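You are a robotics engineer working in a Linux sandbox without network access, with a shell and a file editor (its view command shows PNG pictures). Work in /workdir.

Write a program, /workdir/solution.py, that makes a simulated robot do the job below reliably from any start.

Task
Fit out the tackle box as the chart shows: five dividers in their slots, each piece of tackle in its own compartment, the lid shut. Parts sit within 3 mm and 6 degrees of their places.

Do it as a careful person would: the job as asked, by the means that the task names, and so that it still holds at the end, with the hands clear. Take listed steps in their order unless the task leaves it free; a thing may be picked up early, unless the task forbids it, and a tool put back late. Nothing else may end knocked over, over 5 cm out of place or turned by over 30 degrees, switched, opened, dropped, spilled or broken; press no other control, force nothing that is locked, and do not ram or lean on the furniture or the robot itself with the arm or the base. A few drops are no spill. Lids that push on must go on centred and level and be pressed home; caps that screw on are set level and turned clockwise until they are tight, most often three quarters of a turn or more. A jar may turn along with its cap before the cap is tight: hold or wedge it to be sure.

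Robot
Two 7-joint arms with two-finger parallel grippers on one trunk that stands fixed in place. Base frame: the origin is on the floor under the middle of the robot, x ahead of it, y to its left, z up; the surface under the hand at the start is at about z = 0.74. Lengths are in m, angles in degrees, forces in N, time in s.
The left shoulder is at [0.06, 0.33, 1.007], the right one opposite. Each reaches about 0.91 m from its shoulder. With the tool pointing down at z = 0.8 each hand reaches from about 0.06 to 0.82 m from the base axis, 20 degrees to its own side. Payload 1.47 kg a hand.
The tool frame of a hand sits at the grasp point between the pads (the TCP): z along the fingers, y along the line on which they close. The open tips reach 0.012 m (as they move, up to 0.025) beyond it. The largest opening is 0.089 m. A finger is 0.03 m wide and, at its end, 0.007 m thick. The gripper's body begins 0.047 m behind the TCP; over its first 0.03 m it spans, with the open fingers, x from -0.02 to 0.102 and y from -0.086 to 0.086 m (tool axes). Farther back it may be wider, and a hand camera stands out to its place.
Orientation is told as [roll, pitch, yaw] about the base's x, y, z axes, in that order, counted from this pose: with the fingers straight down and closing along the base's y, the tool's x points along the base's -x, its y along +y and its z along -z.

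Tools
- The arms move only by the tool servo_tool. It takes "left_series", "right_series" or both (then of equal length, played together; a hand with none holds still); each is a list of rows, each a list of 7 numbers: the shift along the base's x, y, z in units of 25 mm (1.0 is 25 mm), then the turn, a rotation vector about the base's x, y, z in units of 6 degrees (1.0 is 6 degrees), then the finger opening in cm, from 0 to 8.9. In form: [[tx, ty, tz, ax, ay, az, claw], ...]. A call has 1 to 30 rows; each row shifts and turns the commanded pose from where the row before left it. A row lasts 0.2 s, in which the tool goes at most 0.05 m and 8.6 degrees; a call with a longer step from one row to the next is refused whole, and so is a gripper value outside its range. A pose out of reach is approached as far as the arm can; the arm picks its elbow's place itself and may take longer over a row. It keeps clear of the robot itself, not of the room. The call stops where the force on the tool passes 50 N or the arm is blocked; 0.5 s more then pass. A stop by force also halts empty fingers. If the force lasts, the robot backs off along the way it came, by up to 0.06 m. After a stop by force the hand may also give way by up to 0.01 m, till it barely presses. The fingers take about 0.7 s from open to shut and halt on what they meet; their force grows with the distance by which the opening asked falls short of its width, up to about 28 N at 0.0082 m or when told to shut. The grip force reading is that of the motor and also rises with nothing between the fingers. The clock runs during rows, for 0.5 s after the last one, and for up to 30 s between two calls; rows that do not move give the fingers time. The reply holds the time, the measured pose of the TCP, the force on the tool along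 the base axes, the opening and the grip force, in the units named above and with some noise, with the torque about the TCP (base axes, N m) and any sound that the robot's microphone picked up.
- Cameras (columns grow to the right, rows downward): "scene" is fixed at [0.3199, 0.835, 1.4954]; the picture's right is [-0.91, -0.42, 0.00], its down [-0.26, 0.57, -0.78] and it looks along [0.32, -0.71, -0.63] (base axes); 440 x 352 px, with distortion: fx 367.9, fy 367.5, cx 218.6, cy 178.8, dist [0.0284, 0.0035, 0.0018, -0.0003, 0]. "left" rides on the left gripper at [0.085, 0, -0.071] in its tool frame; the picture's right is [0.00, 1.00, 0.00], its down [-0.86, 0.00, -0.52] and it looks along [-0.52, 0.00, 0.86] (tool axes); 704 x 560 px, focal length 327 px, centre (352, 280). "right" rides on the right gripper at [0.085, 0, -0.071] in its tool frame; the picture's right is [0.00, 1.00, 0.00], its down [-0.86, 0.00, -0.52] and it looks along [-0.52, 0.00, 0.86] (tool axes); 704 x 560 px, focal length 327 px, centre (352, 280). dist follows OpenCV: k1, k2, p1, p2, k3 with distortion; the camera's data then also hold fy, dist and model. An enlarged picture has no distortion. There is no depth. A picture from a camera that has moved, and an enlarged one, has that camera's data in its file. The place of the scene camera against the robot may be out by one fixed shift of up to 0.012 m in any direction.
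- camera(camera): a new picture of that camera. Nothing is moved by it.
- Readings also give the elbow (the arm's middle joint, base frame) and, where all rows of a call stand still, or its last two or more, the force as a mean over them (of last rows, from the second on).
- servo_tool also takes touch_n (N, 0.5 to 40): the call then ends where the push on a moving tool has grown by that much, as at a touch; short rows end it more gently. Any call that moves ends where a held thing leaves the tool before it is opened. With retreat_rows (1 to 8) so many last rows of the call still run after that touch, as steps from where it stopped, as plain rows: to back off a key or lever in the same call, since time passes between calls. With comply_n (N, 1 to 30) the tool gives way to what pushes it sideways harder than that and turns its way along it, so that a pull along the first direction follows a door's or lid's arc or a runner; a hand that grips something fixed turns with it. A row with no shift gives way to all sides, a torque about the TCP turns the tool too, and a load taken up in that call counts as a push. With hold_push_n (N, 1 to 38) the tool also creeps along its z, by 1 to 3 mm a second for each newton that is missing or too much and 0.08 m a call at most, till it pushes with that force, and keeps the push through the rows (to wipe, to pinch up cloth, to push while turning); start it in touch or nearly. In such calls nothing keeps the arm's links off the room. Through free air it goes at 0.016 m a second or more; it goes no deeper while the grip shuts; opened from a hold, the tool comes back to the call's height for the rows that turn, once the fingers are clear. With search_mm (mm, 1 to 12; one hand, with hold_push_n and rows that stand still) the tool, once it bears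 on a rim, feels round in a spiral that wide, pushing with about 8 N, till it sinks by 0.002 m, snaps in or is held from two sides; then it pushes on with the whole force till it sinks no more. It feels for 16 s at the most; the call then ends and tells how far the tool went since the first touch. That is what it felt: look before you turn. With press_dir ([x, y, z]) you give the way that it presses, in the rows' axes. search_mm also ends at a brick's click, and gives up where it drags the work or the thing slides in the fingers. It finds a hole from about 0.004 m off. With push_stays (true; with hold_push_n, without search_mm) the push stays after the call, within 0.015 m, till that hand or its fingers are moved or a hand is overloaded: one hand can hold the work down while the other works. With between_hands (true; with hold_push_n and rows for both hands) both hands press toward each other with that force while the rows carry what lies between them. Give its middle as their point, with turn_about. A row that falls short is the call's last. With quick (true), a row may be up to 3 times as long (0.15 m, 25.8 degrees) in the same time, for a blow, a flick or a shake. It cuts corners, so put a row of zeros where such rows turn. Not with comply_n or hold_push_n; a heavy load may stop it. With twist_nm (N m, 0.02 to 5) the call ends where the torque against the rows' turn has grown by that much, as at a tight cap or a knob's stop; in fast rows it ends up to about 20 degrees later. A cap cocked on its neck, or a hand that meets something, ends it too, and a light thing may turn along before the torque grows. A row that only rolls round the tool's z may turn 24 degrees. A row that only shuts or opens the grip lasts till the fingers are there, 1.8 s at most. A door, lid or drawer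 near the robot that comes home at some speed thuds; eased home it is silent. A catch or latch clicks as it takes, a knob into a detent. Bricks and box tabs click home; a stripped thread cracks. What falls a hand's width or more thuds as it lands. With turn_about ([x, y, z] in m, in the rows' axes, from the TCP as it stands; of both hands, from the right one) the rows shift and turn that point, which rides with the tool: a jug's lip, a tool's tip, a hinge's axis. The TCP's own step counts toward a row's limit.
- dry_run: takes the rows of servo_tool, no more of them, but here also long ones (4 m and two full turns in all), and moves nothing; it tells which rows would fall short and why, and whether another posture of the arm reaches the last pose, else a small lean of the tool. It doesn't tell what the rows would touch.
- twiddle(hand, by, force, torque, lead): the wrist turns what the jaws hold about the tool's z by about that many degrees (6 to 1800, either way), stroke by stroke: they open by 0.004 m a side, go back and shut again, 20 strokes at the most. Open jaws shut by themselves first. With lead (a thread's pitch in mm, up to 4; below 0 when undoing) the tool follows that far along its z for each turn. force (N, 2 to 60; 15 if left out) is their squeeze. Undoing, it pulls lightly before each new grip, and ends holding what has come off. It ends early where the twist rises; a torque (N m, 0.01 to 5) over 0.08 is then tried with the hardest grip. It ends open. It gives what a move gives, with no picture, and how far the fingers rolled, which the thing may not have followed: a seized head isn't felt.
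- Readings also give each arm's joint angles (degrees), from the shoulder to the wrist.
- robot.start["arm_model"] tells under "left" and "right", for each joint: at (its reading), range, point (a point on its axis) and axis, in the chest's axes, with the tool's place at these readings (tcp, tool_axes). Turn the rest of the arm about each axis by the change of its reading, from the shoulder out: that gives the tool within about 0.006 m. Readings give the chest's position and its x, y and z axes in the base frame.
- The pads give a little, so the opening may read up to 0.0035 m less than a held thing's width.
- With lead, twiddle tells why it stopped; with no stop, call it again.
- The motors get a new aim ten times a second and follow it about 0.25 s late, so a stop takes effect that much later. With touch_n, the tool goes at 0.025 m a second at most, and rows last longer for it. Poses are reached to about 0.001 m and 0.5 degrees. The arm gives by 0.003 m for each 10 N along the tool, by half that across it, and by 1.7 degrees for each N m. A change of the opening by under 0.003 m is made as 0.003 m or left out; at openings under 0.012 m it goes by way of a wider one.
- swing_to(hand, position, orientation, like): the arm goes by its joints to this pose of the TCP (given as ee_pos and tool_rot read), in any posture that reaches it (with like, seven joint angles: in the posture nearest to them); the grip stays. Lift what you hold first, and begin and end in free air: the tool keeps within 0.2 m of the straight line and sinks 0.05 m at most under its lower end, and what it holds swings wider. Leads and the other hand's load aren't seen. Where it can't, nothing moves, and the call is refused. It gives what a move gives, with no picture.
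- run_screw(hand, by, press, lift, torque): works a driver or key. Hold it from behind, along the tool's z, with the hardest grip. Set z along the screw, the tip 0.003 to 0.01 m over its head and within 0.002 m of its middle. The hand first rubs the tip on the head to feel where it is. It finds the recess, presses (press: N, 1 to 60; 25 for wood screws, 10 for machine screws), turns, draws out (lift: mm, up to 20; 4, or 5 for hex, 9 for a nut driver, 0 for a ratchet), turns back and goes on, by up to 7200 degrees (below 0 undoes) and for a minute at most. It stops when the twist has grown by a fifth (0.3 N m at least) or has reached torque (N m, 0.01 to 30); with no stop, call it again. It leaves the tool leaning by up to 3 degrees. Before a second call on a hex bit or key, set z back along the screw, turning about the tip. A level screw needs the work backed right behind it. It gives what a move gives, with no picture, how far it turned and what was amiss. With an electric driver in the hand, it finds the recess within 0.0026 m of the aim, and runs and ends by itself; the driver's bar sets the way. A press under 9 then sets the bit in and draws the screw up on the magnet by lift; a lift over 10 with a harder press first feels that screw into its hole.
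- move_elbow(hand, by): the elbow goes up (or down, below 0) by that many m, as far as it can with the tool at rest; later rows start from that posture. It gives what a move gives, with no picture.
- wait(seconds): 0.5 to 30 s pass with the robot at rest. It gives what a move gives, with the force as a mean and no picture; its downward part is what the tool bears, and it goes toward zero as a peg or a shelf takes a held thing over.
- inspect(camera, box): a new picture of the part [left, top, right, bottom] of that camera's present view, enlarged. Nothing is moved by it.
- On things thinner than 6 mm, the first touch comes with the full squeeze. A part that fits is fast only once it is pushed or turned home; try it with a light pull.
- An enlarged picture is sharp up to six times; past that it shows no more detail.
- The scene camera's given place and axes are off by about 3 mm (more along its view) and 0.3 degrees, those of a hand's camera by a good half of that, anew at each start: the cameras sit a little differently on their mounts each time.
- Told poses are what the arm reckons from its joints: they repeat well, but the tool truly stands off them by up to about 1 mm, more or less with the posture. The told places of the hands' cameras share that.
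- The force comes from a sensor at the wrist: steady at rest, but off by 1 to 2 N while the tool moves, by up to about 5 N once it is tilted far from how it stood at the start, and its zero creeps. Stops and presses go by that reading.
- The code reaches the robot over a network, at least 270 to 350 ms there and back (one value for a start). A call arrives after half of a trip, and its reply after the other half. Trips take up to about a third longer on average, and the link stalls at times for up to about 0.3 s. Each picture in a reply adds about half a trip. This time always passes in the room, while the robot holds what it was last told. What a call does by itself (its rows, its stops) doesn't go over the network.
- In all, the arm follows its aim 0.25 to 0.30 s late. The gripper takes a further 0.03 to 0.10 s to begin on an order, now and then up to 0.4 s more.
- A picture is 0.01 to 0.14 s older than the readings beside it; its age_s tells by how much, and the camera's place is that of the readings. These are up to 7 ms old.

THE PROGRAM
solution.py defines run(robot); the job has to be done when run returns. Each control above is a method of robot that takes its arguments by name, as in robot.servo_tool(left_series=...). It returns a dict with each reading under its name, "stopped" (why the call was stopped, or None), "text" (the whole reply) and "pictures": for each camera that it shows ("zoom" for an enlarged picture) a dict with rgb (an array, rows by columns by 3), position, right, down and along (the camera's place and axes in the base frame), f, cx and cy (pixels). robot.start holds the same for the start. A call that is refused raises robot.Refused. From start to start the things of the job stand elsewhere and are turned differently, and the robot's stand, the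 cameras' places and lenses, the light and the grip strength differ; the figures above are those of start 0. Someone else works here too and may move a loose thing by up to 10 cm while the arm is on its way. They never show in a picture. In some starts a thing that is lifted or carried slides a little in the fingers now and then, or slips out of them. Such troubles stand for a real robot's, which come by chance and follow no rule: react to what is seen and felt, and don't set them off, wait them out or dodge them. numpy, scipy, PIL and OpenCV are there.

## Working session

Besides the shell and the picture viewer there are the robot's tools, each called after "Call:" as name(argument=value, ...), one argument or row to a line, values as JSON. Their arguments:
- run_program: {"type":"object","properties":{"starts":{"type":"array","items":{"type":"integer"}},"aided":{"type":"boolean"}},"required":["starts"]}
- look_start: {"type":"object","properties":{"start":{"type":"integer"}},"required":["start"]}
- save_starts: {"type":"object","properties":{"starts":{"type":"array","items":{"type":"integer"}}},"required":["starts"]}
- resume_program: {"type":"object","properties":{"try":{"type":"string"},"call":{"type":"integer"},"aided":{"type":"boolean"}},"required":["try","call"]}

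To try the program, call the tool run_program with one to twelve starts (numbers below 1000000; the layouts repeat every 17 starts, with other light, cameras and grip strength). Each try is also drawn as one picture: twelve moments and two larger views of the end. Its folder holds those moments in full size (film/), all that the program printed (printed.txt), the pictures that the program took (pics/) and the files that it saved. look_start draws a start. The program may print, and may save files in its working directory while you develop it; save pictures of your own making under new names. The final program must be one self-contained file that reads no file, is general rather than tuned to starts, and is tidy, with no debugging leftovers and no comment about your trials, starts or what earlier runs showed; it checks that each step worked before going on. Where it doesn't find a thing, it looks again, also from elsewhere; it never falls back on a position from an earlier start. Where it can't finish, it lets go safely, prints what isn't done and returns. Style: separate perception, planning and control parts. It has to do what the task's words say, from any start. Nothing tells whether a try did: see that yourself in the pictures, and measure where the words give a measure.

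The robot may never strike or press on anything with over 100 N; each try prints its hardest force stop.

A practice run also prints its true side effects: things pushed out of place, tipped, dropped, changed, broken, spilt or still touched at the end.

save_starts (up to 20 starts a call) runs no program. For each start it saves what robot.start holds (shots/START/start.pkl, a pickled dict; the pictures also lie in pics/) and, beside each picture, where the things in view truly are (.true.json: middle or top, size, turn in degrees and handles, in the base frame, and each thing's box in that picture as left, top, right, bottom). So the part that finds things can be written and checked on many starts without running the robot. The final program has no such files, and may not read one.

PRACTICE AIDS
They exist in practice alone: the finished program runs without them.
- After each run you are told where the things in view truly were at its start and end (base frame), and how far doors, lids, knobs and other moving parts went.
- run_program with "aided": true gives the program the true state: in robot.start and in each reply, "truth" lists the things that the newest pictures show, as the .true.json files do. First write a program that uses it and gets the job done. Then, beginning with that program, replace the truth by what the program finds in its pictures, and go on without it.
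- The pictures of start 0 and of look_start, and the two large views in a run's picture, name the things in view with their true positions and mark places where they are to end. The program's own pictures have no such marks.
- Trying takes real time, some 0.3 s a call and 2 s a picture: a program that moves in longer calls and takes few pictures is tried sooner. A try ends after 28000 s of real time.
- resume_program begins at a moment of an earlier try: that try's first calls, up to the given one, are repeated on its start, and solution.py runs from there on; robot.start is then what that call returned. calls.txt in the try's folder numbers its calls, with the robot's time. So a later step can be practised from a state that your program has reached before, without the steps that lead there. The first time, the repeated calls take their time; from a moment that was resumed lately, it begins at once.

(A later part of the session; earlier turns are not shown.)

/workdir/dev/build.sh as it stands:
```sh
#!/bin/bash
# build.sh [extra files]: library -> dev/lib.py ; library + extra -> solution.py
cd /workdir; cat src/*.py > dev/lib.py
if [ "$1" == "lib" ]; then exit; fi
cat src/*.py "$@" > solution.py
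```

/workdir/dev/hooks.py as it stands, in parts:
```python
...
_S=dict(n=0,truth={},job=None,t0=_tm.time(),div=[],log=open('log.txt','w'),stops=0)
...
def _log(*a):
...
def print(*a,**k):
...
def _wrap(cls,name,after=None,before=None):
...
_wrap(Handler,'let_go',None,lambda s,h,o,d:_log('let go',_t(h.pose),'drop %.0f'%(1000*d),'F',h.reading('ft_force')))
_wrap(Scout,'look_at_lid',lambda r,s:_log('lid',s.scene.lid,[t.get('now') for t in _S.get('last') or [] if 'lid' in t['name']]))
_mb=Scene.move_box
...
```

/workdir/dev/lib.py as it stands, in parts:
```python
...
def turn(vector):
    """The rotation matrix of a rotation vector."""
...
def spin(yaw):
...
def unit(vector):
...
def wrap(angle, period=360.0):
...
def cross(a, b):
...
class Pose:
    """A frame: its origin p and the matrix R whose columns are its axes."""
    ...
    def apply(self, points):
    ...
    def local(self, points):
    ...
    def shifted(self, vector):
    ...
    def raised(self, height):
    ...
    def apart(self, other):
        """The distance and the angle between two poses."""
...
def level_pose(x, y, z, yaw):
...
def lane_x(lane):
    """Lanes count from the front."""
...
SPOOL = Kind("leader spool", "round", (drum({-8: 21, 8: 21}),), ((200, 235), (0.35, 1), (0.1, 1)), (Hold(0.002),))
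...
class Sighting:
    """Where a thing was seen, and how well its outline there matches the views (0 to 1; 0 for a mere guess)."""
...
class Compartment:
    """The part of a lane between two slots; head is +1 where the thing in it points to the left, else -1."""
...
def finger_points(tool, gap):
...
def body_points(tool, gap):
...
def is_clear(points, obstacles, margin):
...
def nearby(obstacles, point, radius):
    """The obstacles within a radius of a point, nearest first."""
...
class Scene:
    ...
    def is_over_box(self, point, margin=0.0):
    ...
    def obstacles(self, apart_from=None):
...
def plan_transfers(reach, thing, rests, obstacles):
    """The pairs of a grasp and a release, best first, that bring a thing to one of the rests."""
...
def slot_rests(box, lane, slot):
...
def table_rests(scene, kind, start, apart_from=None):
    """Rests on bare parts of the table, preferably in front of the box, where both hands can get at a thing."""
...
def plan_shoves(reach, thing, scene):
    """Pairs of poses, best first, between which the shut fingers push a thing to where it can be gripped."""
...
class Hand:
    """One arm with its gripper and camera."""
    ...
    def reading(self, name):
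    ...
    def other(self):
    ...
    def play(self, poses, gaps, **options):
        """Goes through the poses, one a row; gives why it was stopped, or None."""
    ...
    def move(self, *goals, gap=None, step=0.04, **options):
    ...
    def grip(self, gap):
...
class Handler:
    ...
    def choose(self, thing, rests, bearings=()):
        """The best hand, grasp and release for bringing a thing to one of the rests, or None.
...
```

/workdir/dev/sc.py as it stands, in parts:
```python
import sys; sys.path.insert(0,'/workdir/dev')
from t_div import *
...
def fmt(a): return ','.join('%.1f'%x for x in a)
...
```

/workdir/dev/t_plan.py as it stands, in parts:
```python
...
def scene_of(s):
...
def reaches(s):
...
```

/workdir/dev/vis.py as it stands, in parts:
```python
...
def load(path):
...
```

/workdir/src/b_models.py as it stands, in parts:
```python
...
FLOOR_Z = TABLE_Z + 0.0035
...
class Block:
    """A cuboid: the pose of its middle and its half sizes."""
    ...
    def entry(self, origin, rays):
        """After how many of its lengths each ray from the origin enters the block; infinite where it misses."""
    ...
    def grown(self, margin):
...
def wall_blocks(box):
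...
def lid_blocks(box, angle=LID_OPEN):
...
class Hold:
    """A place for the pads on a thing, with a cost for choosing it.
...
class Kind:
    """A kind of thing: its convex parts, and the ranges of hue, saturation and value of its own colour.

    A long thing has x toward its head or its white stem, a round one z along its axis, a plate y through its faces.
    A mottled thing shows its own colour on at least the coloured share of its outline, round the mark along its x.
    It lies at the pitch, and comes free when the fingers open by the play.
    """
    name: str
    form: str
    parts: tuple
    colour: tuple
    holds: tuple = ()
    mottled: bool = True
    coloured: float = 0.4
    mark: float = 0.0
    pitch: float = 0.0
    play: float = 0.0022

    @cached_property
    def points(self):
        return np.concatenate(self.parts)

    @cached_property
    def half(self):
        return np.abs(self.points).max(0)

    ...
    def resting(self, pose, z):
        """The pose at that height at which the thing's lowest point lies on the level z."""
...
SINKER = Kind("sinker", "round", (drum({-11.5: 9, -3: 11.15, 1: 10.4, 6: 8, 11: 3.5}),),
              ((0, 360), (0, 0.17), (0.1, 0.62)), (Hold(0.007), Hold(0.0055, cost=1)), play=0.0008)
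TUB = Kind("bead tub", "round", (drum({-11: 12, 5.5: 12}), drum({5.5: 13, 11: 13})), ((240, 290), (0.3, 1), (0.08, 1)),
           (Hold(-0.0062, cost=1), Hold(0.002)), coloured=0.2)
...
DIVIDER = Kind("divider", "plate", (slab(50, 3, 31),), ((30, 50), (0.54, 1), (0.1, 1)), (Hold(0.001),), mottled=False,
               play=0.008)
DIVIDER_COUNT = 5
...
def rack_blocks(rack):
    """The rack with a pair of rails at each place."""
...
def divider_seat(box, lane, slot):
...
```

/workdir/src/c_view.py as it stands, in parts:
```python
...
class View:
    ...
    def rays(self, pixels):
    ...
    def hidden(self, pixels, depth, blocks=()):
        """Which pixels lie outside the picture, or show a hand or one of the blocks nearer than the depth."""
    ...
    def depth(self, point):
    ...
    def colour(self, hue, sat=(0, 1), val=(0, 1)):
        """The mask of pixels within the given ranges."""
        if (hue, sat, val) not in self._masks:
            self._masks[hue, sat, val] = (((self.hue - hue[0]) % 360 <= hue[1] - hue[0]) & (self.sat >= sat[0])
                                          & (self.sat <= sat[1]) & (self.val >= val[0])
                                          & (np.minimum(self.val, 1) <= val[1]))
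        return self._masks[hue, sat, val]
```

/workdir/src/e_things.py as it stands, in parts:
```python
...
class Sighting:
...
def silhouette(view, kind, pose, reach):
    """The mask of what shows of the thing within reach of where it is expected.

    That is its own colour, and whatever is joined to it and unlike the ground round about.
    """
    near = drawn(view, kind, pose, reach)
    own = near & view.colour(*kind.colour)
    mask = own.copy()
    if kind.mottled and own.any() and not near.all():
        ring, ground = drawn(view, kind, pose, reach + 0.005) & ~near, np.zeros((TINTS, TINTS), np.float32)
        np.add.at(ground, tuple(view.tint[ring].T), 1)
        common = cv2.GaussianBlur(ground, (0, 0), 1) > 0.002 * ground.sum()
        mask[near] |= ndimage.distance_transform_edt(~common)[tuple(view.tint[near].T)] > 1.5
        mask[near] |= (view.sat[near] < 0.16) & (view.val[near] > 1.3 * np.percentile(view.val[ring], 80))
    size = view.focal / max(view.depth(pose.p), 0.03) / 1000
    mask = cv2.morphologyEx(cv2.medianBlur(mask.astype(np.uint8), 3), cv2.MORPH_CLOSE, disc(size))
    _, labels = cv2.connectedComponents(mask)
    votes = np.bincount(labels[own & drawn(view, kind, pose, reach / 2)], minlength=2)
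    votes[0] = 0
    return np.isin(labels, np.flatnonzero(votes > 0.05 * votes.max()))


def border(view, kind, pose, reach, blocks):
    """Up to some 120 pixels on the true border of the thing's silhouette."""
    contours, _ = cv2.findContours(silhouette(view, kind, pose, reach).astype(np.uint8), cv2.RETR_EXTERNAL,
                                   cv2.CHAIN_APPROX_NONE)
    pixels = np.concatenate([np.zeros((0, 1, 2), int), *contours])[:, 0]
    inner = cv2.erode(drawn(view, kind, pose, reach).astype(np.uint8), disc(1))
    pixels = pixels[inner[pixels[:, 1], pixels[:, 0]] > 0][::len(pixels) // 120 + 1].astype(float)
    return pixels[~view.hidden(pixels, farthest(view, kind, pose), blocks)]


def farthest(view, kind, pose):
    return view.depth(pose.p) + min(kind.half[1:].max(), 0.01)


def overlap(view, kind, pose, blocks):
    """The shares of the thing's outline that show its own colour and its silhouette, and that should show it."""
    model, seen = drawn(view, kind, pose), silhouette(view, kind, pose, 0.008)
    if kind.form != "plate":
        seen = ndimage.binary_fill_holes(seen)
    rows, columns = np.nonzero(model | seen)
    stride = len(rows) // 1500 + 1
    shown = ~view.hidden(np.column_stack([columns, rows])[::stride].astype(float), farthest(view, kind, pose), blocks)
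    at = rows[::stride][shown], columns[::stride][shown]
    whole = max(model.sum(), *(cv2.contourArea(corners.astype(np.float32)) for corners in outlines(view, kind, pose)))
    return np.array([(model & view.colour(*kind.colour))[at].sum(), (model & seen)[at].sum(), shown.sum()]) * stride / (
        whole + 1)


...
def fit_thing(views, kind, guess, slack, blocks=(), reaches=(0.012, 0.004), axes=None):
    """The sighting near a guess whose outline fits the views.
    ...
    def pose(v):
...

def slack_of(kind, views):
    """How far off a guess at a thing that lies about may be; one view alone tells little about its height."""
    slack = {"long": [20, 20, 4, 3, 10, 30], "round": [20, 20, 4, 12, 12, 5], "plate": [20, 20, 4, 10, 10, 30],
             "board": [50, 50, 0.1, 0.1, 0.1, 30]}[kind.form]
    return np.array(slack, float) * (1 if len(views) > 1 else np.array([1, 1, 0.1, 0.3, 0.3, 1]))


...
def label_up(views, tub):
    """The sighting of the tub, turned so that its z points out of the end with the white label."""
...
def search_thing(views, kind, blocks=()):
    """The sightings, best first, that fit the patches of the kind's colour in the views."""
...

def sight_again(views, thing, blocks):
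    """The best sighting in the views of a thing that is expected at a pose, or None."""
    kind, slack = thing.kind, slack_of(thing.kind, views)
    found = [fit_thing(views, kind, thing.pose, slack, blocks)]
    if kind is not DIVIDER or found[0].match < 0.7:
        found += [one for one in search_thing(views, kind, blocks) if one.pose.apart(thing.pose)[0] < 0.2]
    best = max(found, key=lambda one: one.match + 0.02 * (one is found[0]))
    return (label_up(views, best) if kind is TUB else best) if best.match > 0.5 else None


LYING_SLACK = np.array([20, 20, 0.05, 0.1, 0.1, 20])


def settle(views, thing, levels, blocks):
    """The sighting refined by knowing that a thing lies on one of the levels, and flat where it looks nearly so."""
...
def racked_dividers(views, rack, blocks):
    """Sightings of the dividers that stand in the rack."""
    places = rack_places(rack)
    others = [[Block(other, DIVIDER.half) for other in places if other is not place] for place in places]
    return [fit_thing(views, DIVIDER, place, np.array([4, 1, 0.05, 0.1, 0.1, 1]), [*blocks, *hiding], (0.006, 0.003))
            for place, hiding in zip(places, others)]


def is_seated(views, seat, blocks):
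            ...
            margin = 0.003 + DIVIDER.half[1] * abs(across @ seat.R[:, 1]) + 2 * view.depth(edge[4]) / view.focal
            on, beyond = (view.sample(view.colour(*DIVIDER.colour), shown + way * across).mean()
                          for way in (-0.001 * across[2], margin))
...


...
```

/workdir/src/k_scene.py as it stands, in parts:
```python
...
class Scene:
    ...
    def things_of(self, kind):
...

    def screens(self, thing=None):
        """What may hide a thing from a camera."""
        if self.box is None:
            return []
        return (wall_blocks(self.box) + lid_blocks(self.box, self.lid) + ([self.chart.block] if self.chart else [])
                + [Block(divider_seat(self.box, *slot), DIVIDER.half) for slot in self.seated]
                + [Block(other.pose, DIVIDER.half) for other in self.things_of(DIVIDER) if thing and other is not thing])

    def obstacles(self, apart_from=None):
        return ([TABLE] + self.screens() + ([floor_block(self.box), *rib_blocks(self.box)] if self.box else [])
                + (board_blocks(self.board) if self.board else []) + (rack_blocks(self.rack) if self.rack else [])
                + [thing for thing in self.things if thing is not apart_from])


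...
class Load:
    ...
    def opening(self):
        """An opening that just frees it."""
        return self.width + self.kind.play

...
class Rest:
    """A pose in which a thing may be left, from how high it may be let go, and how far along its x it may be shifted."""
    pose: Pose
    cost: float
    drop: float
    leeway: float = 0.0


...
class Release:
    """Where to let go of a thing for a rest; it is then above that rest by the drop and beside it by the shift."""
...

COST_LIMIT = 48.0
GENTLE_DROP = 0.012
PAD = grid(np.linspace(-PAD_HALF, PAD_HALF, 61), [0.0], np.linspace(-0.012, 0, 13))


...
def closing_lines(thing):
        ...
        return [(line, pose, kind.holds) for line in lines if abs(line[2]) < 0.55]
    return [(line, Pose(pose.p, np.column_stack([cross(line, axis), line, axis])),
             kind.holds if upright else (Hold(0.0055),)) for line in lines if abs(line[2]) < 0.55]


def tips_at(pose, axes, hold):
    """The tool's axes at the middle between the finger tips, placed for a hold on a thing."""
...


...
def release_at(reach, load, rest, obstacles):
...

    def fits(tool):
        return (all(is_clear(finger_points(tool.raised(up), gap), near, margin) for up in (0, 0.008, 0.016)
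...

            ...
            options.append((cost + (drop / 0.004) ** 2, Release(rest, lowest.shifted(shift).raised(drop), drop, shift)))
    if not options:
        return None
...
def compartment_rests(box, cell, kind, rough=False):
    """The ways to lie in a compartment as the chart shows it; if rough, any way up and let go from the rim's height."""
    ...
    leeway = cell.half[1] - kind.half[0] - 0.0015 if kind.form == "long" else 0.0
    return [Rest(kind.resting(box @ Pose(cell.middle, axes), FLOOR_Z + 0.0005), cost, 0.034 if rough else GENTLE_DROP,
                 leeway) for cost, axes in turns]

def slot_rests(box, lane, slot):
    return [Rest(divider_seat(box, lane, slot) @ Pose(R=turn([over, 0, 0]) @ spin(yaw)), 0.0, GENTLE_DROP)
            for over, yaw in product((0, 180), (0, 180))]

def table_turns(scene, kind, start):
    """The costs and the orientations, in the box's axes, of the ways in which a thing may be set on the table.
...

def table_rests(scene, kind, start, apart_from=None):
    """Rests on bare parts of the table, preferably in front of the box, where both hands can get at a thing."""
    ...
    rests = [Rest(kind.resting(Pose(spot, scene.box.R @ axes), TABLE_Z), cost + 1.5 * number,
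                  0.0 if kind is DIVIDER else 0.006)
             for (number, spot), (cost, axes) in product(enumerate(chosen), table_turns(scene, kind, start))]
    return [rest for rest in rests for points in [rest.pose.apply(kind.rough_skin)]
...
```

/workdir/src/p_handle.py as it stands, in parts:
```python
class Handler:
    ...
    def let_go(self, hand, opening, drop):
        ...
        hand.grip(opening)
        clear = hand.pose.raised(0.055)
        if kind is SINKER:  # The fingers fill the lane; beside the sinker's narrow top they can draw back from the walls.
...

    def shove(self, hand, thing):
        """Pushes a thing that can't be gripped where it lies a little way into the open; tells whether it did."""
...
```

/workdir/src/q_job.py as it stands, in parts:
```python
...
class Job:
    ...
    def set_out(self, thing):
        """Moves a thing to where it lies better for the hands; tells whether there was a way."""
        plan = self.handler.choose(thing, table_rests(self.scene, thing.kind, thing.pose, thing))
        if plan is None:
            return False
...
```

Call:
resume_program(
  try="016_start2",
  call=89,
  aided=true,
)

```text
start 2: the program ran to its end; ended at 205 s after 28 calls; force stops 0; side effects: kit sinker is still touched; picture: runs/018_start2/film.png
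truly, at the start (base frame, m): tackle box middle [0.518, 0.013, 0.758], turned -85.0 degrees; yellow divider middle [0.523, 0.347, 0.767], turned -101.0 degrees; yellow divider middle [0.515, 0.308, 0.767], turned -101.0 degrees; yellow divider middle [0.508, 0.269, 0.767], turned -101.0 degrees; yellow divider middle [0.5, 0.23, 0.767], turned -101.0 degrees; yellow divider middle [0.492, 0.19, 0.767], turned -101.0 degrees; green minnow lure middle [0.434, -0.44, 0.748], turned 11.0 degrees; pink pencil lure middle [0.49, -0.235, 0.76], turned -90.0 degrees; orange crank lure middle [0.48, -0.354, 0.76], turned -90.0 degrees; red popper lure middle [0.379, -0.087, 0.748], turned -86.0 degrees; bell sinker middle [0.533, -0.355, 0.763], turned -90.0 degrees; purple bead tub middle [0.43, -0.183, 0.763], turned -149.0 degrees; white float middle [0.671, -0.182, 0.748], turned 26.0 degrees; blue leader spool middle [0.598, -0.442, 0.748], turned -54.0 degrees; tackle box lid middle [0.652, 0.025, 0.847], turned to 125.0 degrees (shut 0.0, open 125.0); divider board middle [0.508, 0.269, 0.75], turned -101.0 degrees
truly, at the end (base frame, m): tackle box middle [0.517, 0.013, 0.758], turned -85.0 degrees; yellow divider middle [0.523, 0.347, 0.767], turned -101.0 degrees; yellow divider middle [0.515, 0.308, 0.767], turned -101.0 degrees; yellow divider middle [0.508, 0.269, 0.767], turned -101.0 degrees; yellow divider middle [0.5, 0.23, 0.767], turned -101.0 degrees; yellow divider middle [0.524, -0.063, 0.759], turned -85.0 degrees; green minnow lure middle [0.434, -0.44, 0.748], turned 11.0 degrees; pink pencil lure middle [0.49, -0.235, 0.76], turned -90.0 degrees; orange crank lure middle [0.48, -0.354, 0.76], turned -90.0 degrees; red popper lure middle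 [0.379, -0.087, 0.748], turned -86.0 degrees; bell sinker middle [0.525, -0.082, 0.788], turned -176.0 degrees; purple bead tub middle [0.43, -0.183, 0.763], turned -149.0 degrees; white float middle [0.671, -0.182, 0.748], turned 26.0 degrees; blue leader spool middle [0.598, -0.442, 0.748], turned -54.0 degrees; tackle box lid middle [0.652, 0.024, 0.847], turned to 125.0 degrees (shut 0.0, open 125.0); tackle board middle [0.515, -0.285, 0.75], turned -90.0 degrees
truly, parts that move: tackle box lid turns from 0 (shut) to 125 (open) degrees: 125 at the start, 125 to 125 on the way, 125 at the end
ask 2.20 0.7741 0.0223 14.9 0.1 [] []
ask 2.24 0.7741 0.0232 0.0 0.0 [] []
ask 2.27 0.774 0.0228 0.0 1.8 [] []
ask 2.30 0.7742 0.024 0.2 0.0 [] []
ask 2.31 0.774 0.024 0.1 2.3 [] []
ask 2.34 0.774 0.024 0.0 0.1 [] []
1.95 0.774 0.0223 17.3 0.0 [] []
2.27 0.7741 0.0223 13.6 0.1 [] []
2.31 0.7742 0.024 0.0 -0.1 [] []
2.27 0.7741 0.0223 7.9 2.5 [] []
2.27 0.7741 0.0228 0.1 1.9 [] []
up 0.776 0.0223 7.6 -0.8 [0.525, -0.082, 0.757] ([0.518, 0.013, 0.758], 0)
up 0.7811 0.0223 7.1 -0.9 [0.525, -0.082, 0.762] ([0.518, 0.013, 0.758], 0)
up 0.7915 0.0223 7.7 -0.9 [0.525, -0.081, 0.773] ([0.517, 0.013, 0.758], 0)
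up 0.8064 0.0223 7.4 -0.8 [0.525, -0.082, 0.788] ([0.517, 0.013, 0.758], 0)
```

```bash
cd /workdir && cat > dev/ed.py <<'E'
def sub(p,a,b):
    p='/workdir/'+p; s=open(p).read(); assert s.count(a)>=1,(p,a); open(p,'w').write(s.replace(a,b))
def between(p,a,b,new):
    p='/workdir/'+p; s=open(p).read(); i=s.index(a); j=s.index(b,i+len(a)) if b else len(s); open(p,'w').write(s[:i]+new+s[j:])
E
python - <<'E'
import sys; sys.path.insert(0,'/workdir/dev')
from ed import *
p='src/b_models.py'
sub(p,"(Hold(0.007), Hold(0.0055, cost=1)), play=0.0008)","(Hold(0.0058),))")
sub(p,'''    play: float = 0.0022
''','''    glare: tuple = None
''')
sub(p,'''    It lies at the pitch, and comes free when the fingers open by the play.
''','''    It lies at the pitch. The glare is its colour where it mirrors a lamp.
''')
sub(p,"               play=0.008)","               glare=((38, 55), (0.4, 1), (0.75, 1)))")
p='src/c_view.py'
sub(p,'''        return self._masks[hue, sat, val]
''','''        return self._masks[hue, sat, val]

    def own_colour(self, kind):
        return self.colour(*kind.colour) | self.colour(*kind.glare) if kind.glare else self.colour(*kind.colour)
''')
p='src/e_things.py'
sub(p,"view.colour(*kind.colour)","view.own_colour(kind)")
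sub(p,"view.colour(*DIVIDER.colour)","view.own_colour(DIVIDER)")
sub(p,"    return pixels[~view.hidden(pixels, farthest(view, kind, pose), blocks)]","    return pixels[is_shown(view, kind, pose, pixels, blocks)]")
between(p,'def farthest','def overlap','''def is_shown(view, kind, pose, pixels, blocks):
    """At which of the pixels nothing stands between the camera and the thing."""
    front = Block(pose, kind.half).grown(0.004).entry(view.camera.p, view.rays(pixels)) + 0.007
    return ~view.hidden(pixels, np.minimum(front, view.depth(pose.p) + min(kind.half[1:].max(), 0.01)), blocks)


''')
sub(p,"shown = ~view.hidden(np.column_stack([columns, rows])[::stride].astype(float), farthest(view, kind, pose), blocks)","shown = is_shown(view, kind, pose, np.column_stack([columns, rows])[::stride].astype(float), blocks)")
between(p,'def sight_again','LYING_SLACK','''def sight_again(views, thing, blocks):
    """The best sighting in the views of a thing that is expected at a pose, or None."""
    kind = thing.kind
    if kind is DIVIDER and thing.match > 0:
        unchanged = fit_thing(views, kind, thing.pose, LYING_SLACK, blocks, (0.012, 0.004), np.eye(3))
        if unchanged.match > 0.6:
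            return unchanged
    found = [fit_thing(views, kind, thing.pose, slack_of(kind, views), blocks)]
    found += [one for one in search_thing(views, kind, blocks) if one.pose.apart(thing.pose)[0] < 0.2]
    best = max(found, key=lambda one: one.match + 0.02 * (one is found[0]))
    return (label_up(views, best) if kind is TUB else best) if best.match > 0.5 else None


''')
sub(p,'''LYING_SLACK = np.array([20, 20, 0.05, 0.1, 0.1, 20])


''','')
sub(p,'''def slack_of(kind, views):''','''LYING_SLACK = np.array([20, 20, 0.05, 0.1, 0.1, 20])


def slack_of(kind, views):''')
sub(p,"[*blocks, *hiding], (0.006, 0.003))\n","[*blocks, *hiding], (0.006, 0.003))\n")
sub(p,'''    others = [[Block(other, DIVIDER.half) for other in places if other is not place] for place in places]
''','''    others = [[Block(other, DIVIDER.half) for other in places if other is not place] + rack_blocks(rack)[1:]
              for place in places]
''')
p='src/k_scene.py'
between(p,'    def screens','    def obstacles','''    def screens(self, thing=None):
        """What may hide a thing from a camera."""
        if self.box is None:
            return []
        blocks = wall_blocks(self.box) + lid_blocks(self.box, self.lid) + ([self.chart.block] if self.chart else [])
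        blocks += [Block(divider_seat(self.box, *slot), DIVIDER.half) for slot in self.seated]
        if thing is not None:
            blocks += [Block(other.pose, DIVIDER.half) for other in self.things_of(DIVIDER) if other is not thing]
            blocks += nearby(rack_blocks(self.rack)[1:], thing.pose.p, 0.04) if self.rack else []
        return blocks

''')
sub(p,"return self.width + self.kind.play","return self.width + (0.008 if self.kind is DIVIDER else 0.0022)")
sub(p,'''    """A pose in which a thing may be left, from how high it may be let go, and how far along its x it may be shifted."""
    pose: Pose
    cost: float
    drop: float
''','''    """A pose in which a thing may be left, from which heights it may be let go, and how far along x it may be off."""
    pose: Pose
    cost: float
    drops: tuple
''')
between(p,'    def fits(tool):','    if not options:','''    # The sinker leaves the fingers no room in a lane; they open against the walls.
    margins = ((load.width, 0.0004),) if load.kind is SINKER else ((load.width, 0.001), (load.opening, 0.0005))

    def fits(tool):
        return (all(is_clear(finger_points(tool.raised(up), gap), near, margin)
                    for up, (gap, margin) in product((0, 0.008, 0.016), margins))
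                and is_clear(body_points(tool, load.opening), obstacles, 0.004))

    for slide in (0, 0.0015, -0.0015, 0.003, -0.003, 0.0038, 0.005, -0.005, 0.007):
        shift, cost = slide * unit(rest.pose.R[:, 0] * [1, 1, 0] + 1e-9), (slide / 0.002) ** 2
        if abs(slide) > rest.leeway or any(cost >= option[0] for option in options):
            continue
        if fits(lowest.shifted(shift).raised(rest.drops[1])):
            drop = next(drop for drop in (*np.arange(*rest.drops, 0.0015), rest.drops[1])
                        if fits(lowest.shifted(shift).raised(drop)))
            options.append((cost + (drop / 0.004) ** 2, Release(rest, lowest.shifted(shift).raised(drop), drop, shift)))
''')
between(p,"    return [Rest(kind.resting(box @ Pose(cell.middle, axes)",'def slot_rests','''    drops = (0.0095 if kind is SINKER else 0.0, 0.034 if rough else GENTLE_DROP)
    return [Rest(kind.resting(box @ Pose(cell.middle, axes), FLOOR_Z + 0.0005), cost, drops, leeway)
            for cost, axes in turns]


''')
sub(p,"spin(yaw)), 0.0, GENTLE_DROP)","spin(yaw)), 0.0, (0.0, GENTLE_DROP))")
sub(p,'''                  0.0 if kind is DIVIDER else 0.006)''','''                  (0.0, 0.0 if kind is DIVIDER and abs(axes[2, 1]) < 0.5 else 0.006))''')
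p='src/p_handle.py'
between(p,"        clear = hand.pose.raised(0.055)","    def shove",'''        if kind is SINKER and drop > 0.008:  # Its narrow top leaves the fingers room to come away from the walls.
            hand.grip(opening - 0.004)
        hand.move(hand.pose.raised(0.01), hand.pose.raised(0.055), step=0.012)

''')
sub('dev/hooks.py',"_wrap(Scout,'look_at_lid'","""_gr=Hand.grip
def _g(self,gap):
    g=self.gap; _gr(self,gap)
    if _S.get('letting'): _log('   grip',g,'ask %.4f'%gap,'->',self.gap)
Hand.grip=_g
_wrap(Handler,'let_go',lambda r,s,h,o,d:(_S.update(letting=0),_log('   lifted F',h.reading('ft_force'))),lambda *a:_S.update(letting=1))
_wrap(Scout,'look_at_lid'""")
E
grep -n "farthest\|\.drop\b" src/*.py | cut -c1-150; dev/build.sh lib; python dev/t3.py; python dev/t1.py; python dev/t_plan.py 2 5 0
```

```text
src/p_handle.py:96:            if short < 0.003 or (load.kind is not DIVIDER and release.drop + short < GENTLE_DROP):
src/p_handle.py:97:                self.let_go(hand, load.opening, release.drop + short)
src/p_handle.py:105:        hand.move(release.tool.raised(-0.001 * (release.drop == 0)), step=0.005, touch_n=4)
src/p_handle.py:107:        self.let_go(hand, hand.load.width + 0.012, release.drop)
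minnow m0.78 1.6,0.6,3.5 yaw -0 tilt 3 | minnow m0.74 1.5,0.9,-0.5 yaw -1 tilt 0 | true m 0.70
pencil m0.85 1.2,0.6,3.9 yaw -1 tilt 3 | pencil m0.84 -0.3,-0.6,-0.5 yaw -0 tilt 0 | true m 0.84
crank m0.80 -0.9,-3.0,3.3 yaw 1 tilt 4 | crank m0.78 -0.4,-3.9,-0.5 yaw 1 tilt 0 | true m 0.72
popper m0.84 0.6,-0.1,2.3 yaw -2 tilt 2 | popper m0.81 1.6,-2.8,-0.5 yaw -1 tilt 0 | true m 0.79
bead tub m0.87 -0.6,-0.7,2.7 yaw -0 tilt 5 | bead tub m0.82 -0.1,1.2,-0.5 yaw -1 tilt 0 | true m 0.82
float m0.68 0.6,-2.4,0.1 yaw 0 tilt 1 | float m0.68 0.4,-2.1,-1.0 yaw -1 tilt 0 | true m 0.63
leader spool m0.87 -0.9,0.5,5.0 yaw 1 tilt 6 | leader spool m0.84 0.7,1.9,-0.5 yaw 3 tilt 0 | true m 0.83
(64, 65) z .XXXXXXX........ y ....XXXX..... ['.XXXXXXX........', 'XXXXXXXXXXXXXXXX']
(69, 73) z XXXXXXXXXXXXX... y ...XXXXXX.... ['XXXXXXXXXXXXX...', 'XXXXXXXXXXXXXXXX']
(152, 153) z XXXXXXXX........ y ....XXXXX.... ['XXXXXXXX........', 'XXXXXXXXXXXXXXXX']
(156, 159) z XXXXXXXXXXXX.... y ....XXXXX.... ['XXXXXXXXXXXXXXXX', 'XXXXXXXXXXXX....']
(187, 190) z XXXXXXXXXXX..... y ....XXXXX.... ['XXXXXXXXXXXXXXXX', 'XXXXXXXXXXX.....']
2 7s div 0,0,0,0,0 | min c3 -169/0>95/7 w13 d2 s0 | pen c8 -90/0>-85/7 w16 d6 s3 (4s) | cra c3 -90/0>-85/0 w20 d0 s3 | pop c0 -86/0>-85/0 w14 d0 s0 | sin c6 90/0>95/0 w22 d10 s0 | bea c8 90/0>95/0 w26 d10 s0 | flo c0 -154/0>95/0 w18 d0 s0 | lea c0 90/0>4/0 w42 d0 s0
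5 6s div  | min 3 | pen 8 | cra 3 | pop 2 | sin 6 | bea 8 | flo 0 | lea 0
0 8s div 0,0,0,1,1 | min 3 | pen 8 | cra 3 | pop 16 | sin 6 | bea 8 | flo 8 | lea 0
```

```bash
cd /workdir && cat > dev/t_flat.py <<'E'
from sc import *
from t_plan import reaches,scene_of,d as dsc
def chain(sc,R,th,rests_in,n=4):
    out=[]
    for _ in range(n):
        def best(rests):
            ps=[(p[0],s,p[1]) for s in R for p in [next(plan_transfers(R[s],th,rests,sc.obstacles(th)),None)] if p]
            return min(ps,key=lambda p:p[0]) if ps else None
        p=best(rests_in)
        if p: out.append('IN '+p[1][0]+' '+dsc(p[0],*p[2])); return out
        p=best(table_rests(sc,th.kind,th.pose,th))
        if p:
            th.pose=p[2][1].rest.pose; out.append('set '+p[1][0]+' '+dsc(p[0],*p[2])+' z%.0f'%(100*th.pose.R[2,2])); continue
        for s in R:
            q=next(plan_shoves(R[s],th,sc),None)
            if q: break
        if not q: out.append('STUCK'); return out
        th.pose=th.pose.shifted((q[1].p-q[0].p)*(1-0.005/np.linalg.norm(q[1].p-q[0].p))); out.append('shove')
    return out+['LOOP']
if __name__=='__main__':
  rng=np.random.default_rng(int(sys.argv[1]))
  for i in range(int(sys.argv[2])):
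    s=rng.choice([0,2,1,7,9,14]); R=reaches(s); sc=scene_of(s); sc.things=[t for t in sc.things if t is not (sc.things_of(DIVIDER) or [0])[0]]
    while True:
        inbox=i%3==2
        if inbox: pose=DIVIDER.resting(sc.box@level_pose(lane_x(rng.integers(3))+rng.uniform(-5,5)/1000,rng.uniform(-.08,.08),0,90+rng.uniform(-12,12))@Pose(R=turn([90,0,0])),FLOOR_Z)
        else: pose=DIVIDER.resting(sc.box@level_pose(rng.uniform(-.13,.06),rng.uniform(-.05,.25),0,rng.uniform(0,360))@Pose(R=turn([90,0,0])),TABLE_Z)
        if is_clear(pose.raised(0.0005).apply(DIVIDER.skin),sc.obstacles(),0.0) and (inbox or not sc.is_over_box(pose.p)): break
    th=Sighting(DIVIDER,pose,1); sc.things.append(th); t0=time.time(); at=sc.box.local(pose.p)
    print(s,fmt(at[:2]*1000),'y%.0f'%wrap(pose.yaw-sc.box.yaw,180),chain(sc,R,th,slot_rests(sc.box,1,2)),'%.0fs'%(time.time()-t0),flush=True)
E
timeout 550 python dev/t_flat.py 0 15
```

```text
14 24.5,223.8 y38 ['set l c31 135/52>-23/37 w50 d0 s0 z100', 'IN l c0 -113/0>-173/0 w3 d0 s0'] 0s
7 -123.6,168.9 y63 ['set l c31 155/52>-57/38 w50 d0 s0 z-100', 'IN l c0 -148/0>1/0 w3 d0 s0'] 1s
0 54.4,-32.0 y88 ['set r c40 -5/0>-34/0 w50 d2 s0 z0', 'set l c31 146/52>-64/37 w50 d0 s0 z-100', 'IN l c0 -154/0>176/0 w3 d0 s0'] 1s
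1 -106.4,151.2 y53 ['set l c31 142/52>-60/38 w50 d0 s0 z100', 'IN l c0 -150/0>-180/0 w3 d0 s0'] 1s
0 -114.0,199.8 y-77 ['set l c31 -170/52>-64/38 w50 d0 s0 z100', 'IN l c0 -154/0>176/0 w3 d0 s0'] 1s
2 -50.2,-70.6 y86 ['set l c50 -178/0>-175/0 w50 d2 s0 z0', 'set l c33 -175/52>64/37 w50 d0 s0 z-100', 'IN l c0 154/0>-175/0 w3 d0 s0'] 3s
7 -120.1,71.4 y71 ['set l c31 163/52>-57/37 w50 d0 s0 z-100', 'IN l c0 -148/0>1/0 w3 d0 s0'] 1s
0 -112.8,124.1 y-72 ['set l c31 -166/52>-63/38 w50 d0 s0 z-100', 'IN l c0 -154/0>176/0 w3 d0 s0'] 1s
14 51.0,70.7 y87 ['set l c50 3/0>36/0 w50 d2 s0 z0', 'set r c31 -143/52>-53/38 w50 d0 s0 z-100', 'IN l c0 -143/0>6/0 w3 d0 s0'] 2s
7 -108.2,168.7 y-26 ['set l c34 -114/33>122/56 w50 d0 s0 z-100', 'IN l c0 -148/0>1/0 w3 d0 s0'] 1s
0 -78.0,160.8 y-20 ['set l c39 65/0>86/0 w50 d2 s0 z0', 'set l c38 -4/0>-4/0 w31 d2 s0 z0', 'set l c38 -4/0>-4/0 w31 d2 s0 z0', 'set l c38 -4/0>-4/0 w31 d2 s0 z0', 'LOOP'] 6s
9 -50.4,-70.5 y87 ['set r c50 166/0>169/0 w50 d2 s0 z0', 'set l c31 169/52>-71/37 w50 d0 s0 z-100', 'IN r c0 -161/0>-11/0 w3 d0 s0'] 2s
1 52.1,227.7 y89 ['set l c39 179/0>29/0 w50 d2 s0 z0', 'set l c32 29/34>120/55 w50 d0 s0 z-100', 'IN l c0 -149/0>0/0 w3 d0 s0'] 2s
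1 -116.3,100.0 y88 ['set l c31 177/52>-60/38 w50 d0 s0 z100', 'IN l c0 -150/0>-180/0 w3 d0 s0'] 1s
2 -55.1,-69.9 y-85 ['set l c50 -169/0>-175/0 w50 d2 s0 z0', 'set l c33 -175/52>64/37 w50 d0 s0 z-100', 'IN l c0 154/0>-175/0 w3 d0 s0'] 3s
```

```bash
cd /workdir && python - <<'E'
import sys; sys.path.insert(0,'/workdir/dev')
from ed import *
p='src/k_scene.py'
between(p,'def table_turns','def table_rests','''def table_turns(scene, kind, start, righting):
    """The costs and the orientations, in the box's axes, of the ways in which a thing may be set on the table.

    One move turns a thing over by a quarter at most. When righting, it has to end upright or more so than it starts.
    """
    if kind.form == "long":
        head = 90 * scene.chart.compartments[kind].head
        return [(abs(yaw) / 20 + (pitch / 6) ** 2 + abs(roll) / 6,
                 spin(head + yaw) @ turn([0, kind.pitch + pitch, 0]) @ turn([roll, 0, 0]))
                for yaw, pitch, roll in product((0, -45, 45, -90, 90, 180), (0, -12, 12), (0, -12, 12))]
    tilts = [turn([0, side, 0]) @ spin(90 * (kind is DIVIDER)) for side in range(0, 360, 90)]
    upright = abs if kind in (SPOOL, DIVIDER) else float
    return [(abs(wrap(yaw, 180)) / (45 if abs(tilt[2, 2]) < 0.5 else 180) + 2 * (1 - upright(tilt[2, 2])),
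             spin(yaw) @ tilt) for tilt, yaw in product(tilts, range(0, 360, 30))
            if not righting or upright(tilt[2, 2]) > min(upright(start.R[2, 2]) + 0.5, 0.9)]


''')
sub(p,"def table_rests(scene, kind, start, apart_from=None):","def table_rests(scene, kind, start, apart_from=None, righting=False):")
sub(p,"             for (number, spot), (cost, axes) in product(enumerate(chosen), table_turns(scene, kind, start))]","             for (number, spot), (cost, axes) in product(enumerate(chosen), table_turns(scene, kind, start, righting))]")
sub(p,"COST_LIMIT = 48.0","COST_LIMIT = 52.0")
p='src/q_job.py'
sub(p,'''        plan = self.handler.choose(thing, table_rests(self.scene, thing.kind, thing.pose, thing))
        if plan is None:''','''        plans = (self.handler.choose(thing, table_rests(self.scene, thing.kind, thing.pose, thing, righting))
                 for righting in (True, False))
        plan = next(filter(None, plans), None)
        if plan is None:''')
sub('dev/t_flat.py',"p=best(table_rests(sc,th.kind,th.pose,th))","p=best(table_rests(sc,th.kind,th.pose,th,True)) or best(table_rests(sc,th.kind,th.pose,th))")
E
dev/build.sh lib; cat > dev/t_all.py <<'E'
from t_flat import *
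for s in map(int,sys.argv[1:]):
    R=reaches(s); sc=scene_of(s); sc.things=[t for t in sc.things if t.kind is not DIVIDER]; sc.seated=set(SL)
    for th in list(sc.things):
        c=chain(sc,R,th,compartment_rests(sc.box,Compartment(*CELLS[th.kind]),th.kind),5)
        if len(c)>1 or not c[0].startswith('IN') or float(c[0].split()[2][1:])>22: print(s,th.kind.name,c,flush=True)
        sc.things.remove(th)
E
(timeout 550 python dev/t_flat.py 0 15 | sed -n '3p;6p;10,11p;13p' & timeout 550 python dev/t_all.py 0 1 3 4 5 6 7 8 9 10 11 12 13 14 15 16 > /tmp/all.txt; wait; cat /tmp/all.txt)
```

```text
0 54.4,-32.0 y88 ['set r c5 -5/0>-4/0 w50 d2 s0 z0', 'set l c31 176/52>-4/37 w50 d0 s0 z-100', 'IN l c0 -94/0>176/0 w3 d0 s0'] 2s
2 -50.2,-70.6 y86 ['set l c15 -178/0>-175/0 w50 d2 s0 z0', 'set l c33 -175/52>4/37 w50 d0 s0 z-100', 'IN l c0 -85/0>5/0 w3 d0 s0'] 5s
7 -108.2,168.7 y-26 ['set l c33 -114/33>152/56 w50 d0 s0 z-100', 'IN l c0 -117/0>1/0 w3 d0 s0'] 1s
0 -78.0,160.8 y-20 ['set l c4 65/0>176/0 w50 d2 s0 z0', 'set l c31 176/52>-4/37 w50 d0 s0 z-100', 'IN l c0 -94/0>176/0 w3 d0 s0'] 3s
1 52.1,227.7 y89 ['set l c4 179/0>0/0 w50 d2 s0 z0', 'set l c31 -180/52>0/37 w50 d0 s0 z-100', 'IN l c0 -90/0>0/0 w3 d0 s0'] 3s
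4 bead tub ['set l c2 -90/0>6/3 w26 d0 s0 z0', 'set l c2 5/0>6/0 w26 d0 s0 z0', 'set l c2 5/0>6/0 w26 d0 s0 z0', 'set l c2 5/0>6/0 w26 d0 s0 z0', 'set l c2 5/0>6/0 w26 d0 s0 z0', 'LOOP']
6 bead tub ['set r c5 -80/8>-12/3 w26 d0 s0 z-0', 'set l c2 167/0>-13/0 w26 d0 s0 z0', 'set l c2 -13/0>-13/0 w26 d0 s0 z0', 'set l c2 -13/0>-13/0 w26 d0 s0 z0', 'set l c2 -13/0>-13/0 w26 d0 s0 z0', 'LOOP']
11 popper ['shove', 'IN r c5 84/0>87/0 w14 d0 s0']
12 bead tub ['set l c4 -90/0>-3/0 w24 d0 s0 z-100', 'set l c4 -90/0>-3/0 w24 d0 s0 z-100', 'set l c4 -90/0>-3/0 w24 d0 s0 z-100', 'set l c4 -90/0>-3/0 w24 d0 s0 z-100', 'set l c4 -90/0>-3/0 w24 d0 s0 z-100', 'LOOP']
13 crank ['IN r c25 -89/34>-99/27 w19 d10 s2']
15 popper ['shove', 'IN r c6 94/0>-110/0 w14 d0 s0']
15 float ['set r c23 -27/21>-109/10 w18 d0 s0 z97', 'IN l c6 -110/0>-109/4 w17 d8 s0']
```

```bash
cd /workdir && python - <<'E'
import sys; sys.path.insert(0,'/workdir/dev')
from ed import *
p='src/k_scene.py'
between(p,"    return [(line, Pose(pose.p, np.column_stack([cross(line, axis), line, axis])),",'def tips_at','''    stands = axis[2] > 0.7 or (upright and kind is SPOOL)
    return [(line, Pose(pose.p, np.column_stack([cross(line, axis), line, axis])),
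             kind.holds if stands else TURNING_HOLDS) for line in lines if abs(line[2]) < 0.55]


''')
sub(p,"GENTLE_DROP = 0.012\n","GENTLE_DROP = 0.012\nTURNING_HOLDS = (Hold(0.0055), Hold(0.0055, 0.009, 0, 1), Hold(0.0055, -0.009, 0, 1))\n")
E
dev/build.sh lib; timeout 550 python dev/t_all.py 4 6 12
```

```text
4 bead tub ['set r c27 -90/45>6/41 w26 d2 s0 z100', 'IN l c8 90/0>96/0 w26 d10 s0']
6 bead tub ['set r c27 100/45>-13/41 w26 d2 s0 z100', 'IN l c8 90/0>77/0 w26 d10 s0']
12 bead tub ['set l c34 165/45>-2/45 w24 d5 s0 z0', 'set l c34 177/34>177/55 w26 d6 s0 z100', 'IN l c8 90/0>87/0 w26 d10 s0']
```

```bash
cd /workdir && dev/build.sh dev/hooks.py
```

```text
(no output)
```

Call:
run_program(
  starts=[5,4],
  aided=true,
)

```text
start 5: the program ran to its end; ended at 1516 s after 836 calls; force stops 0; side effects: none; picture: runs/019_start5/film.png
truly, at the start (base frame, m): tackle box middle [0.492, 0.032, 0.758], turned -88.0 degrees; yellow divider middle [0.441, 0.376, 0.767], turned -65.0 degrees; yellow divider middle [0.457, 0.339, 0.767], turned -65.0 degrees; yellow divider middle [0.474, 0.303, 0.767], turned -65.0 degrees; yellow divider middle [0.49, 0.267, 0.767], turned -65.0 degrees; yellow divider middle [0.507, 0.23, 0.767], turned -65.0 degrees; green minnow lure middle [0.367, -0.247, 0.76], turned 93.0 degrees; pink pencil lure middle [0.44, -0.185, 0.76], turned -90.0 degrees; orange crank lure middle [0.43, -0.304, 0.76], turned -90.0 degrees; red popper lure middle [0.345, -0.351, 0.758], turned -6.0 degrees; bell sinker middle [0.483, -0.305, 0.763], turned -90.0 degrees; purple bead tub middle [0.516, -0.396, 0.751], turned 0.0 degrees; white float middle [0.554, -0.316, 0.76], turned 60.0 degrees; blue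 leader spool middle [0.353, -0.074, 0.748], turned -169.0 degrees; tackle box lid middle [0.627, 0.037, 0.847], turned to 125.0 degrees (shut 0.0, open 125.0); tackle board middle [0.465, -0.235, 0.75], turned -90.0 degrees
truly, at the end (base frame, m): tackle box middle [0.488, 0.032, 0.758], turned -89.0 degrees; yellow divider middle [0.432, 0.106, 0.759], turned 91.0 degrees; yellow divider middle [0.487, 0.069, 0.759], turned -89.0 degrees; yellow divider middle [0.542, 0.033, 0.759], turned 91.0 degrees; yellow divider middle [0.435, -0.007, 0.759], turned -89.0 degrees; yellow divider middle [0.49, -0.044, 0.759], turned -89.0 degrees; green minnow lure middle [0.543, 0.091, 0.752], turned -90.0 degrees; pink pencil lure middle [0.546, -0.024, 0.752], turned -91.0 degrees; orange crank lure middle [0.487, 0.111, 0.752], turned -90.0 degrees; red popper lure middle [0.489, 0.013, 0.752], turned -91.0 degrees; bell sinker middle [0.49, -0.064, 0.755], turned -134.0 degrees; purple bead tub middle [0.433, 0.125, 0.755], turned -44.0 degrees; white float middle [0.432, 0.05, 0.752], turned -91.0 degrees; blue leader spool middle [0.435, -0.045, 0.752], turned -3.0 degrees; divider board middle [0.479, 0.309, 0.75], turned -59.0 degrees; tackle board middle [0.465, -0.235, 0.75], turned -90.0 degrees
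truly, parts that move: tackle box lid turns from 0 (shut) to 125 (open) degrees: 125 at the start, -0 to 125 on the way, -0 at the end
[49] Setback: the divider slipped out.
[74] set down divider 360,30,741
[92] set down divider 360,29,757
[146] Setback: the divider has moved.
[203] Setback: the divider has moved.
[246] shove divider False
[246] shove divider False
[246] Setback: no way to take the divider was found.
[252] shove divider False
[252] shove divider False
[252] Setback: no way to take the divider was found.
[258] shove divider False
[258] shove divider False
[258] Setback: no way to take the divider was found.
[264] shove divider False
[264] shove divider False
[264] Setback: no way to take the divider was found.
[623] set down bead tub 351,21,751
[663] set down bead tub 350,30,751
[703] set down bead tub 350,31,751
[743] set down bead tub 349,30,751
END min 2,1,1 y-1 t0 | pen 3,0,1 y-2 t0 | cra 0,3,1 y-1 t0 | pop 1,-0,1 y-2 t0 | sin 0,-1,0 t0 | bea 1,-1,1 t0 | flo -2,0,0 y-2 t19 | lea -0,0,1 t0 lid []
[836] The tackle box is fitted out and shut.
calls 836 t 1515.6 real 765

start 4: the program ran to its end; ended at 1566 s after 786 calls; force stops 0; side effects: kit beads on the floor; picture: runs/019_start4/film.png
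truly, at the start (base frame, m): tackle box middle [0.533, 0.057, 0.758], turned -84.0 degrees; yellow divider middle [0.515, 0.396, 0.767], turned -103.0 degrees; yellow divider middle [0.506, 0.357, 0.767], turned -103.0 degrees; yellow divider middle [0.497, 0.318, 0.767], turned -103.0 degrees; yellow divider middle [0.488, 0.279, 0.767], turned -103.0 degrees; yellow divider middle [0.479, 0.24, 0.767], turned -103.0 degrees; green minnow lure middle [0.459, -0.401, 0.748], turned 147.0 degrees; pink pencil lure middle [0.49, -0.185, 0.76], turned -90.0 degrees; orange crank lure middle [0.48, -0.304, 0.76], turned -90.0 degrees; red popper lure middle [0.381, -0.097, 0.748], turned -162.0 degrees; bell sinker middle [0.533, -0.305, 0.763], turned -90.0 degrees; purple bead tub middle [0.585, -0.088, 0.753], turned -180.0 degrees; white float middle [0.589, -0.193, 0.76], turned -65.0 degrees; blue leader spool middle [0.663, -0.143, 0.748], turned -11.0 degrees; tackle board middle [0.515, -0.235, 0.75], turned -90.0 degrees; tackle box lid middle [0.667, 0.071, 0.847], turned to 125.0 degrees (shut 0.0, open 125.0)
truly, at the end (base frame, m): tackle box middle [0.532, 0.056, 0.758], turned -84.0 degrees; yellow divider middle [0.47, 0.125, 0.759], turned -84.0 degrees; yellow divider middle [0.528, 0.093, 0.759], turned -83.0 degrees; yellow divider middle [0.586, 0.062, 0.759], turned 97.0 degrees; yellow divider middle [0.483, 0.012, 0.759], turned -84.0 degrees; yellow divider middle [0.54, -0.02, 0.759], turned -84.0 degrees; green minnow lure middle [0.578, 0.123, 0.752], turned -86.0 degrees; pink pencil lure middle [0.592, 0.009, 0.752], turned -82.0 degrees; orange crank lure middle [0.522, 0.136, 0.752], turned -87.0 degrees; red popper lure middle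 [0.534, 0.039, 0.752], turned -83.0 degrees; bell sinker middle [0.542, -0.04, 0.755], turned -94.0 degrees; purple bead tub middle [0.506, 0.017, 0.013], turned 67.0 degrees; white float middle [0.476, 0.067, 0.752], turned -84.0 degrees; blue leader spool middle [0.488, -0.025, 0.752], turned 142.0 degrees; divider board middle [0.497, 0.316, 0.75], turned -103.0 degrees; tackle board middle [0.515, -0.235, 0.75], turned -90.0 degrees
truly, parts that move: tackle box lid turns from 0 (shut) to 125 (open) degrees: 125 at the start, 125 to 125 on the way, 125 at the end
[164] Setback: the right hand didn't arrive: None.
[169] set down minnow 400,40,748
[271] Setback: the right hand didn't arrive: the arm fell short.
[275] set down crank 400,40,748
[307] Setback: the fingers missed the crank.
[341] Setback: the fingers missed the crank.
[360] Setback: the fingers missed the crank.
[541] set down bead tub 400,40,752
[608] Setback: the bead tub wasn't found.
[623] Setback: the right hand didn't arrive: the arm fell short.
[627] set down float 390,40,748
[721] Setback: the bead tub wasn't found.
[775] Setback: the bead tub wasn't found.
END min -1,5,1 y-2 t0 | pen 1,4,1 y2 t0 | cra -2,5,1 y-3 t0 | pop 0,2,1 y1 t0 | sin -0,-2,0 t0 | bea 24,-131,-741 t86 | flo -1,-2,0 y0 t19 | lea 2,0,1 t0 lid [125.0]
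[786] Not done: the bead tub; the lid.
calls 786 t 1566.3 real 824
```

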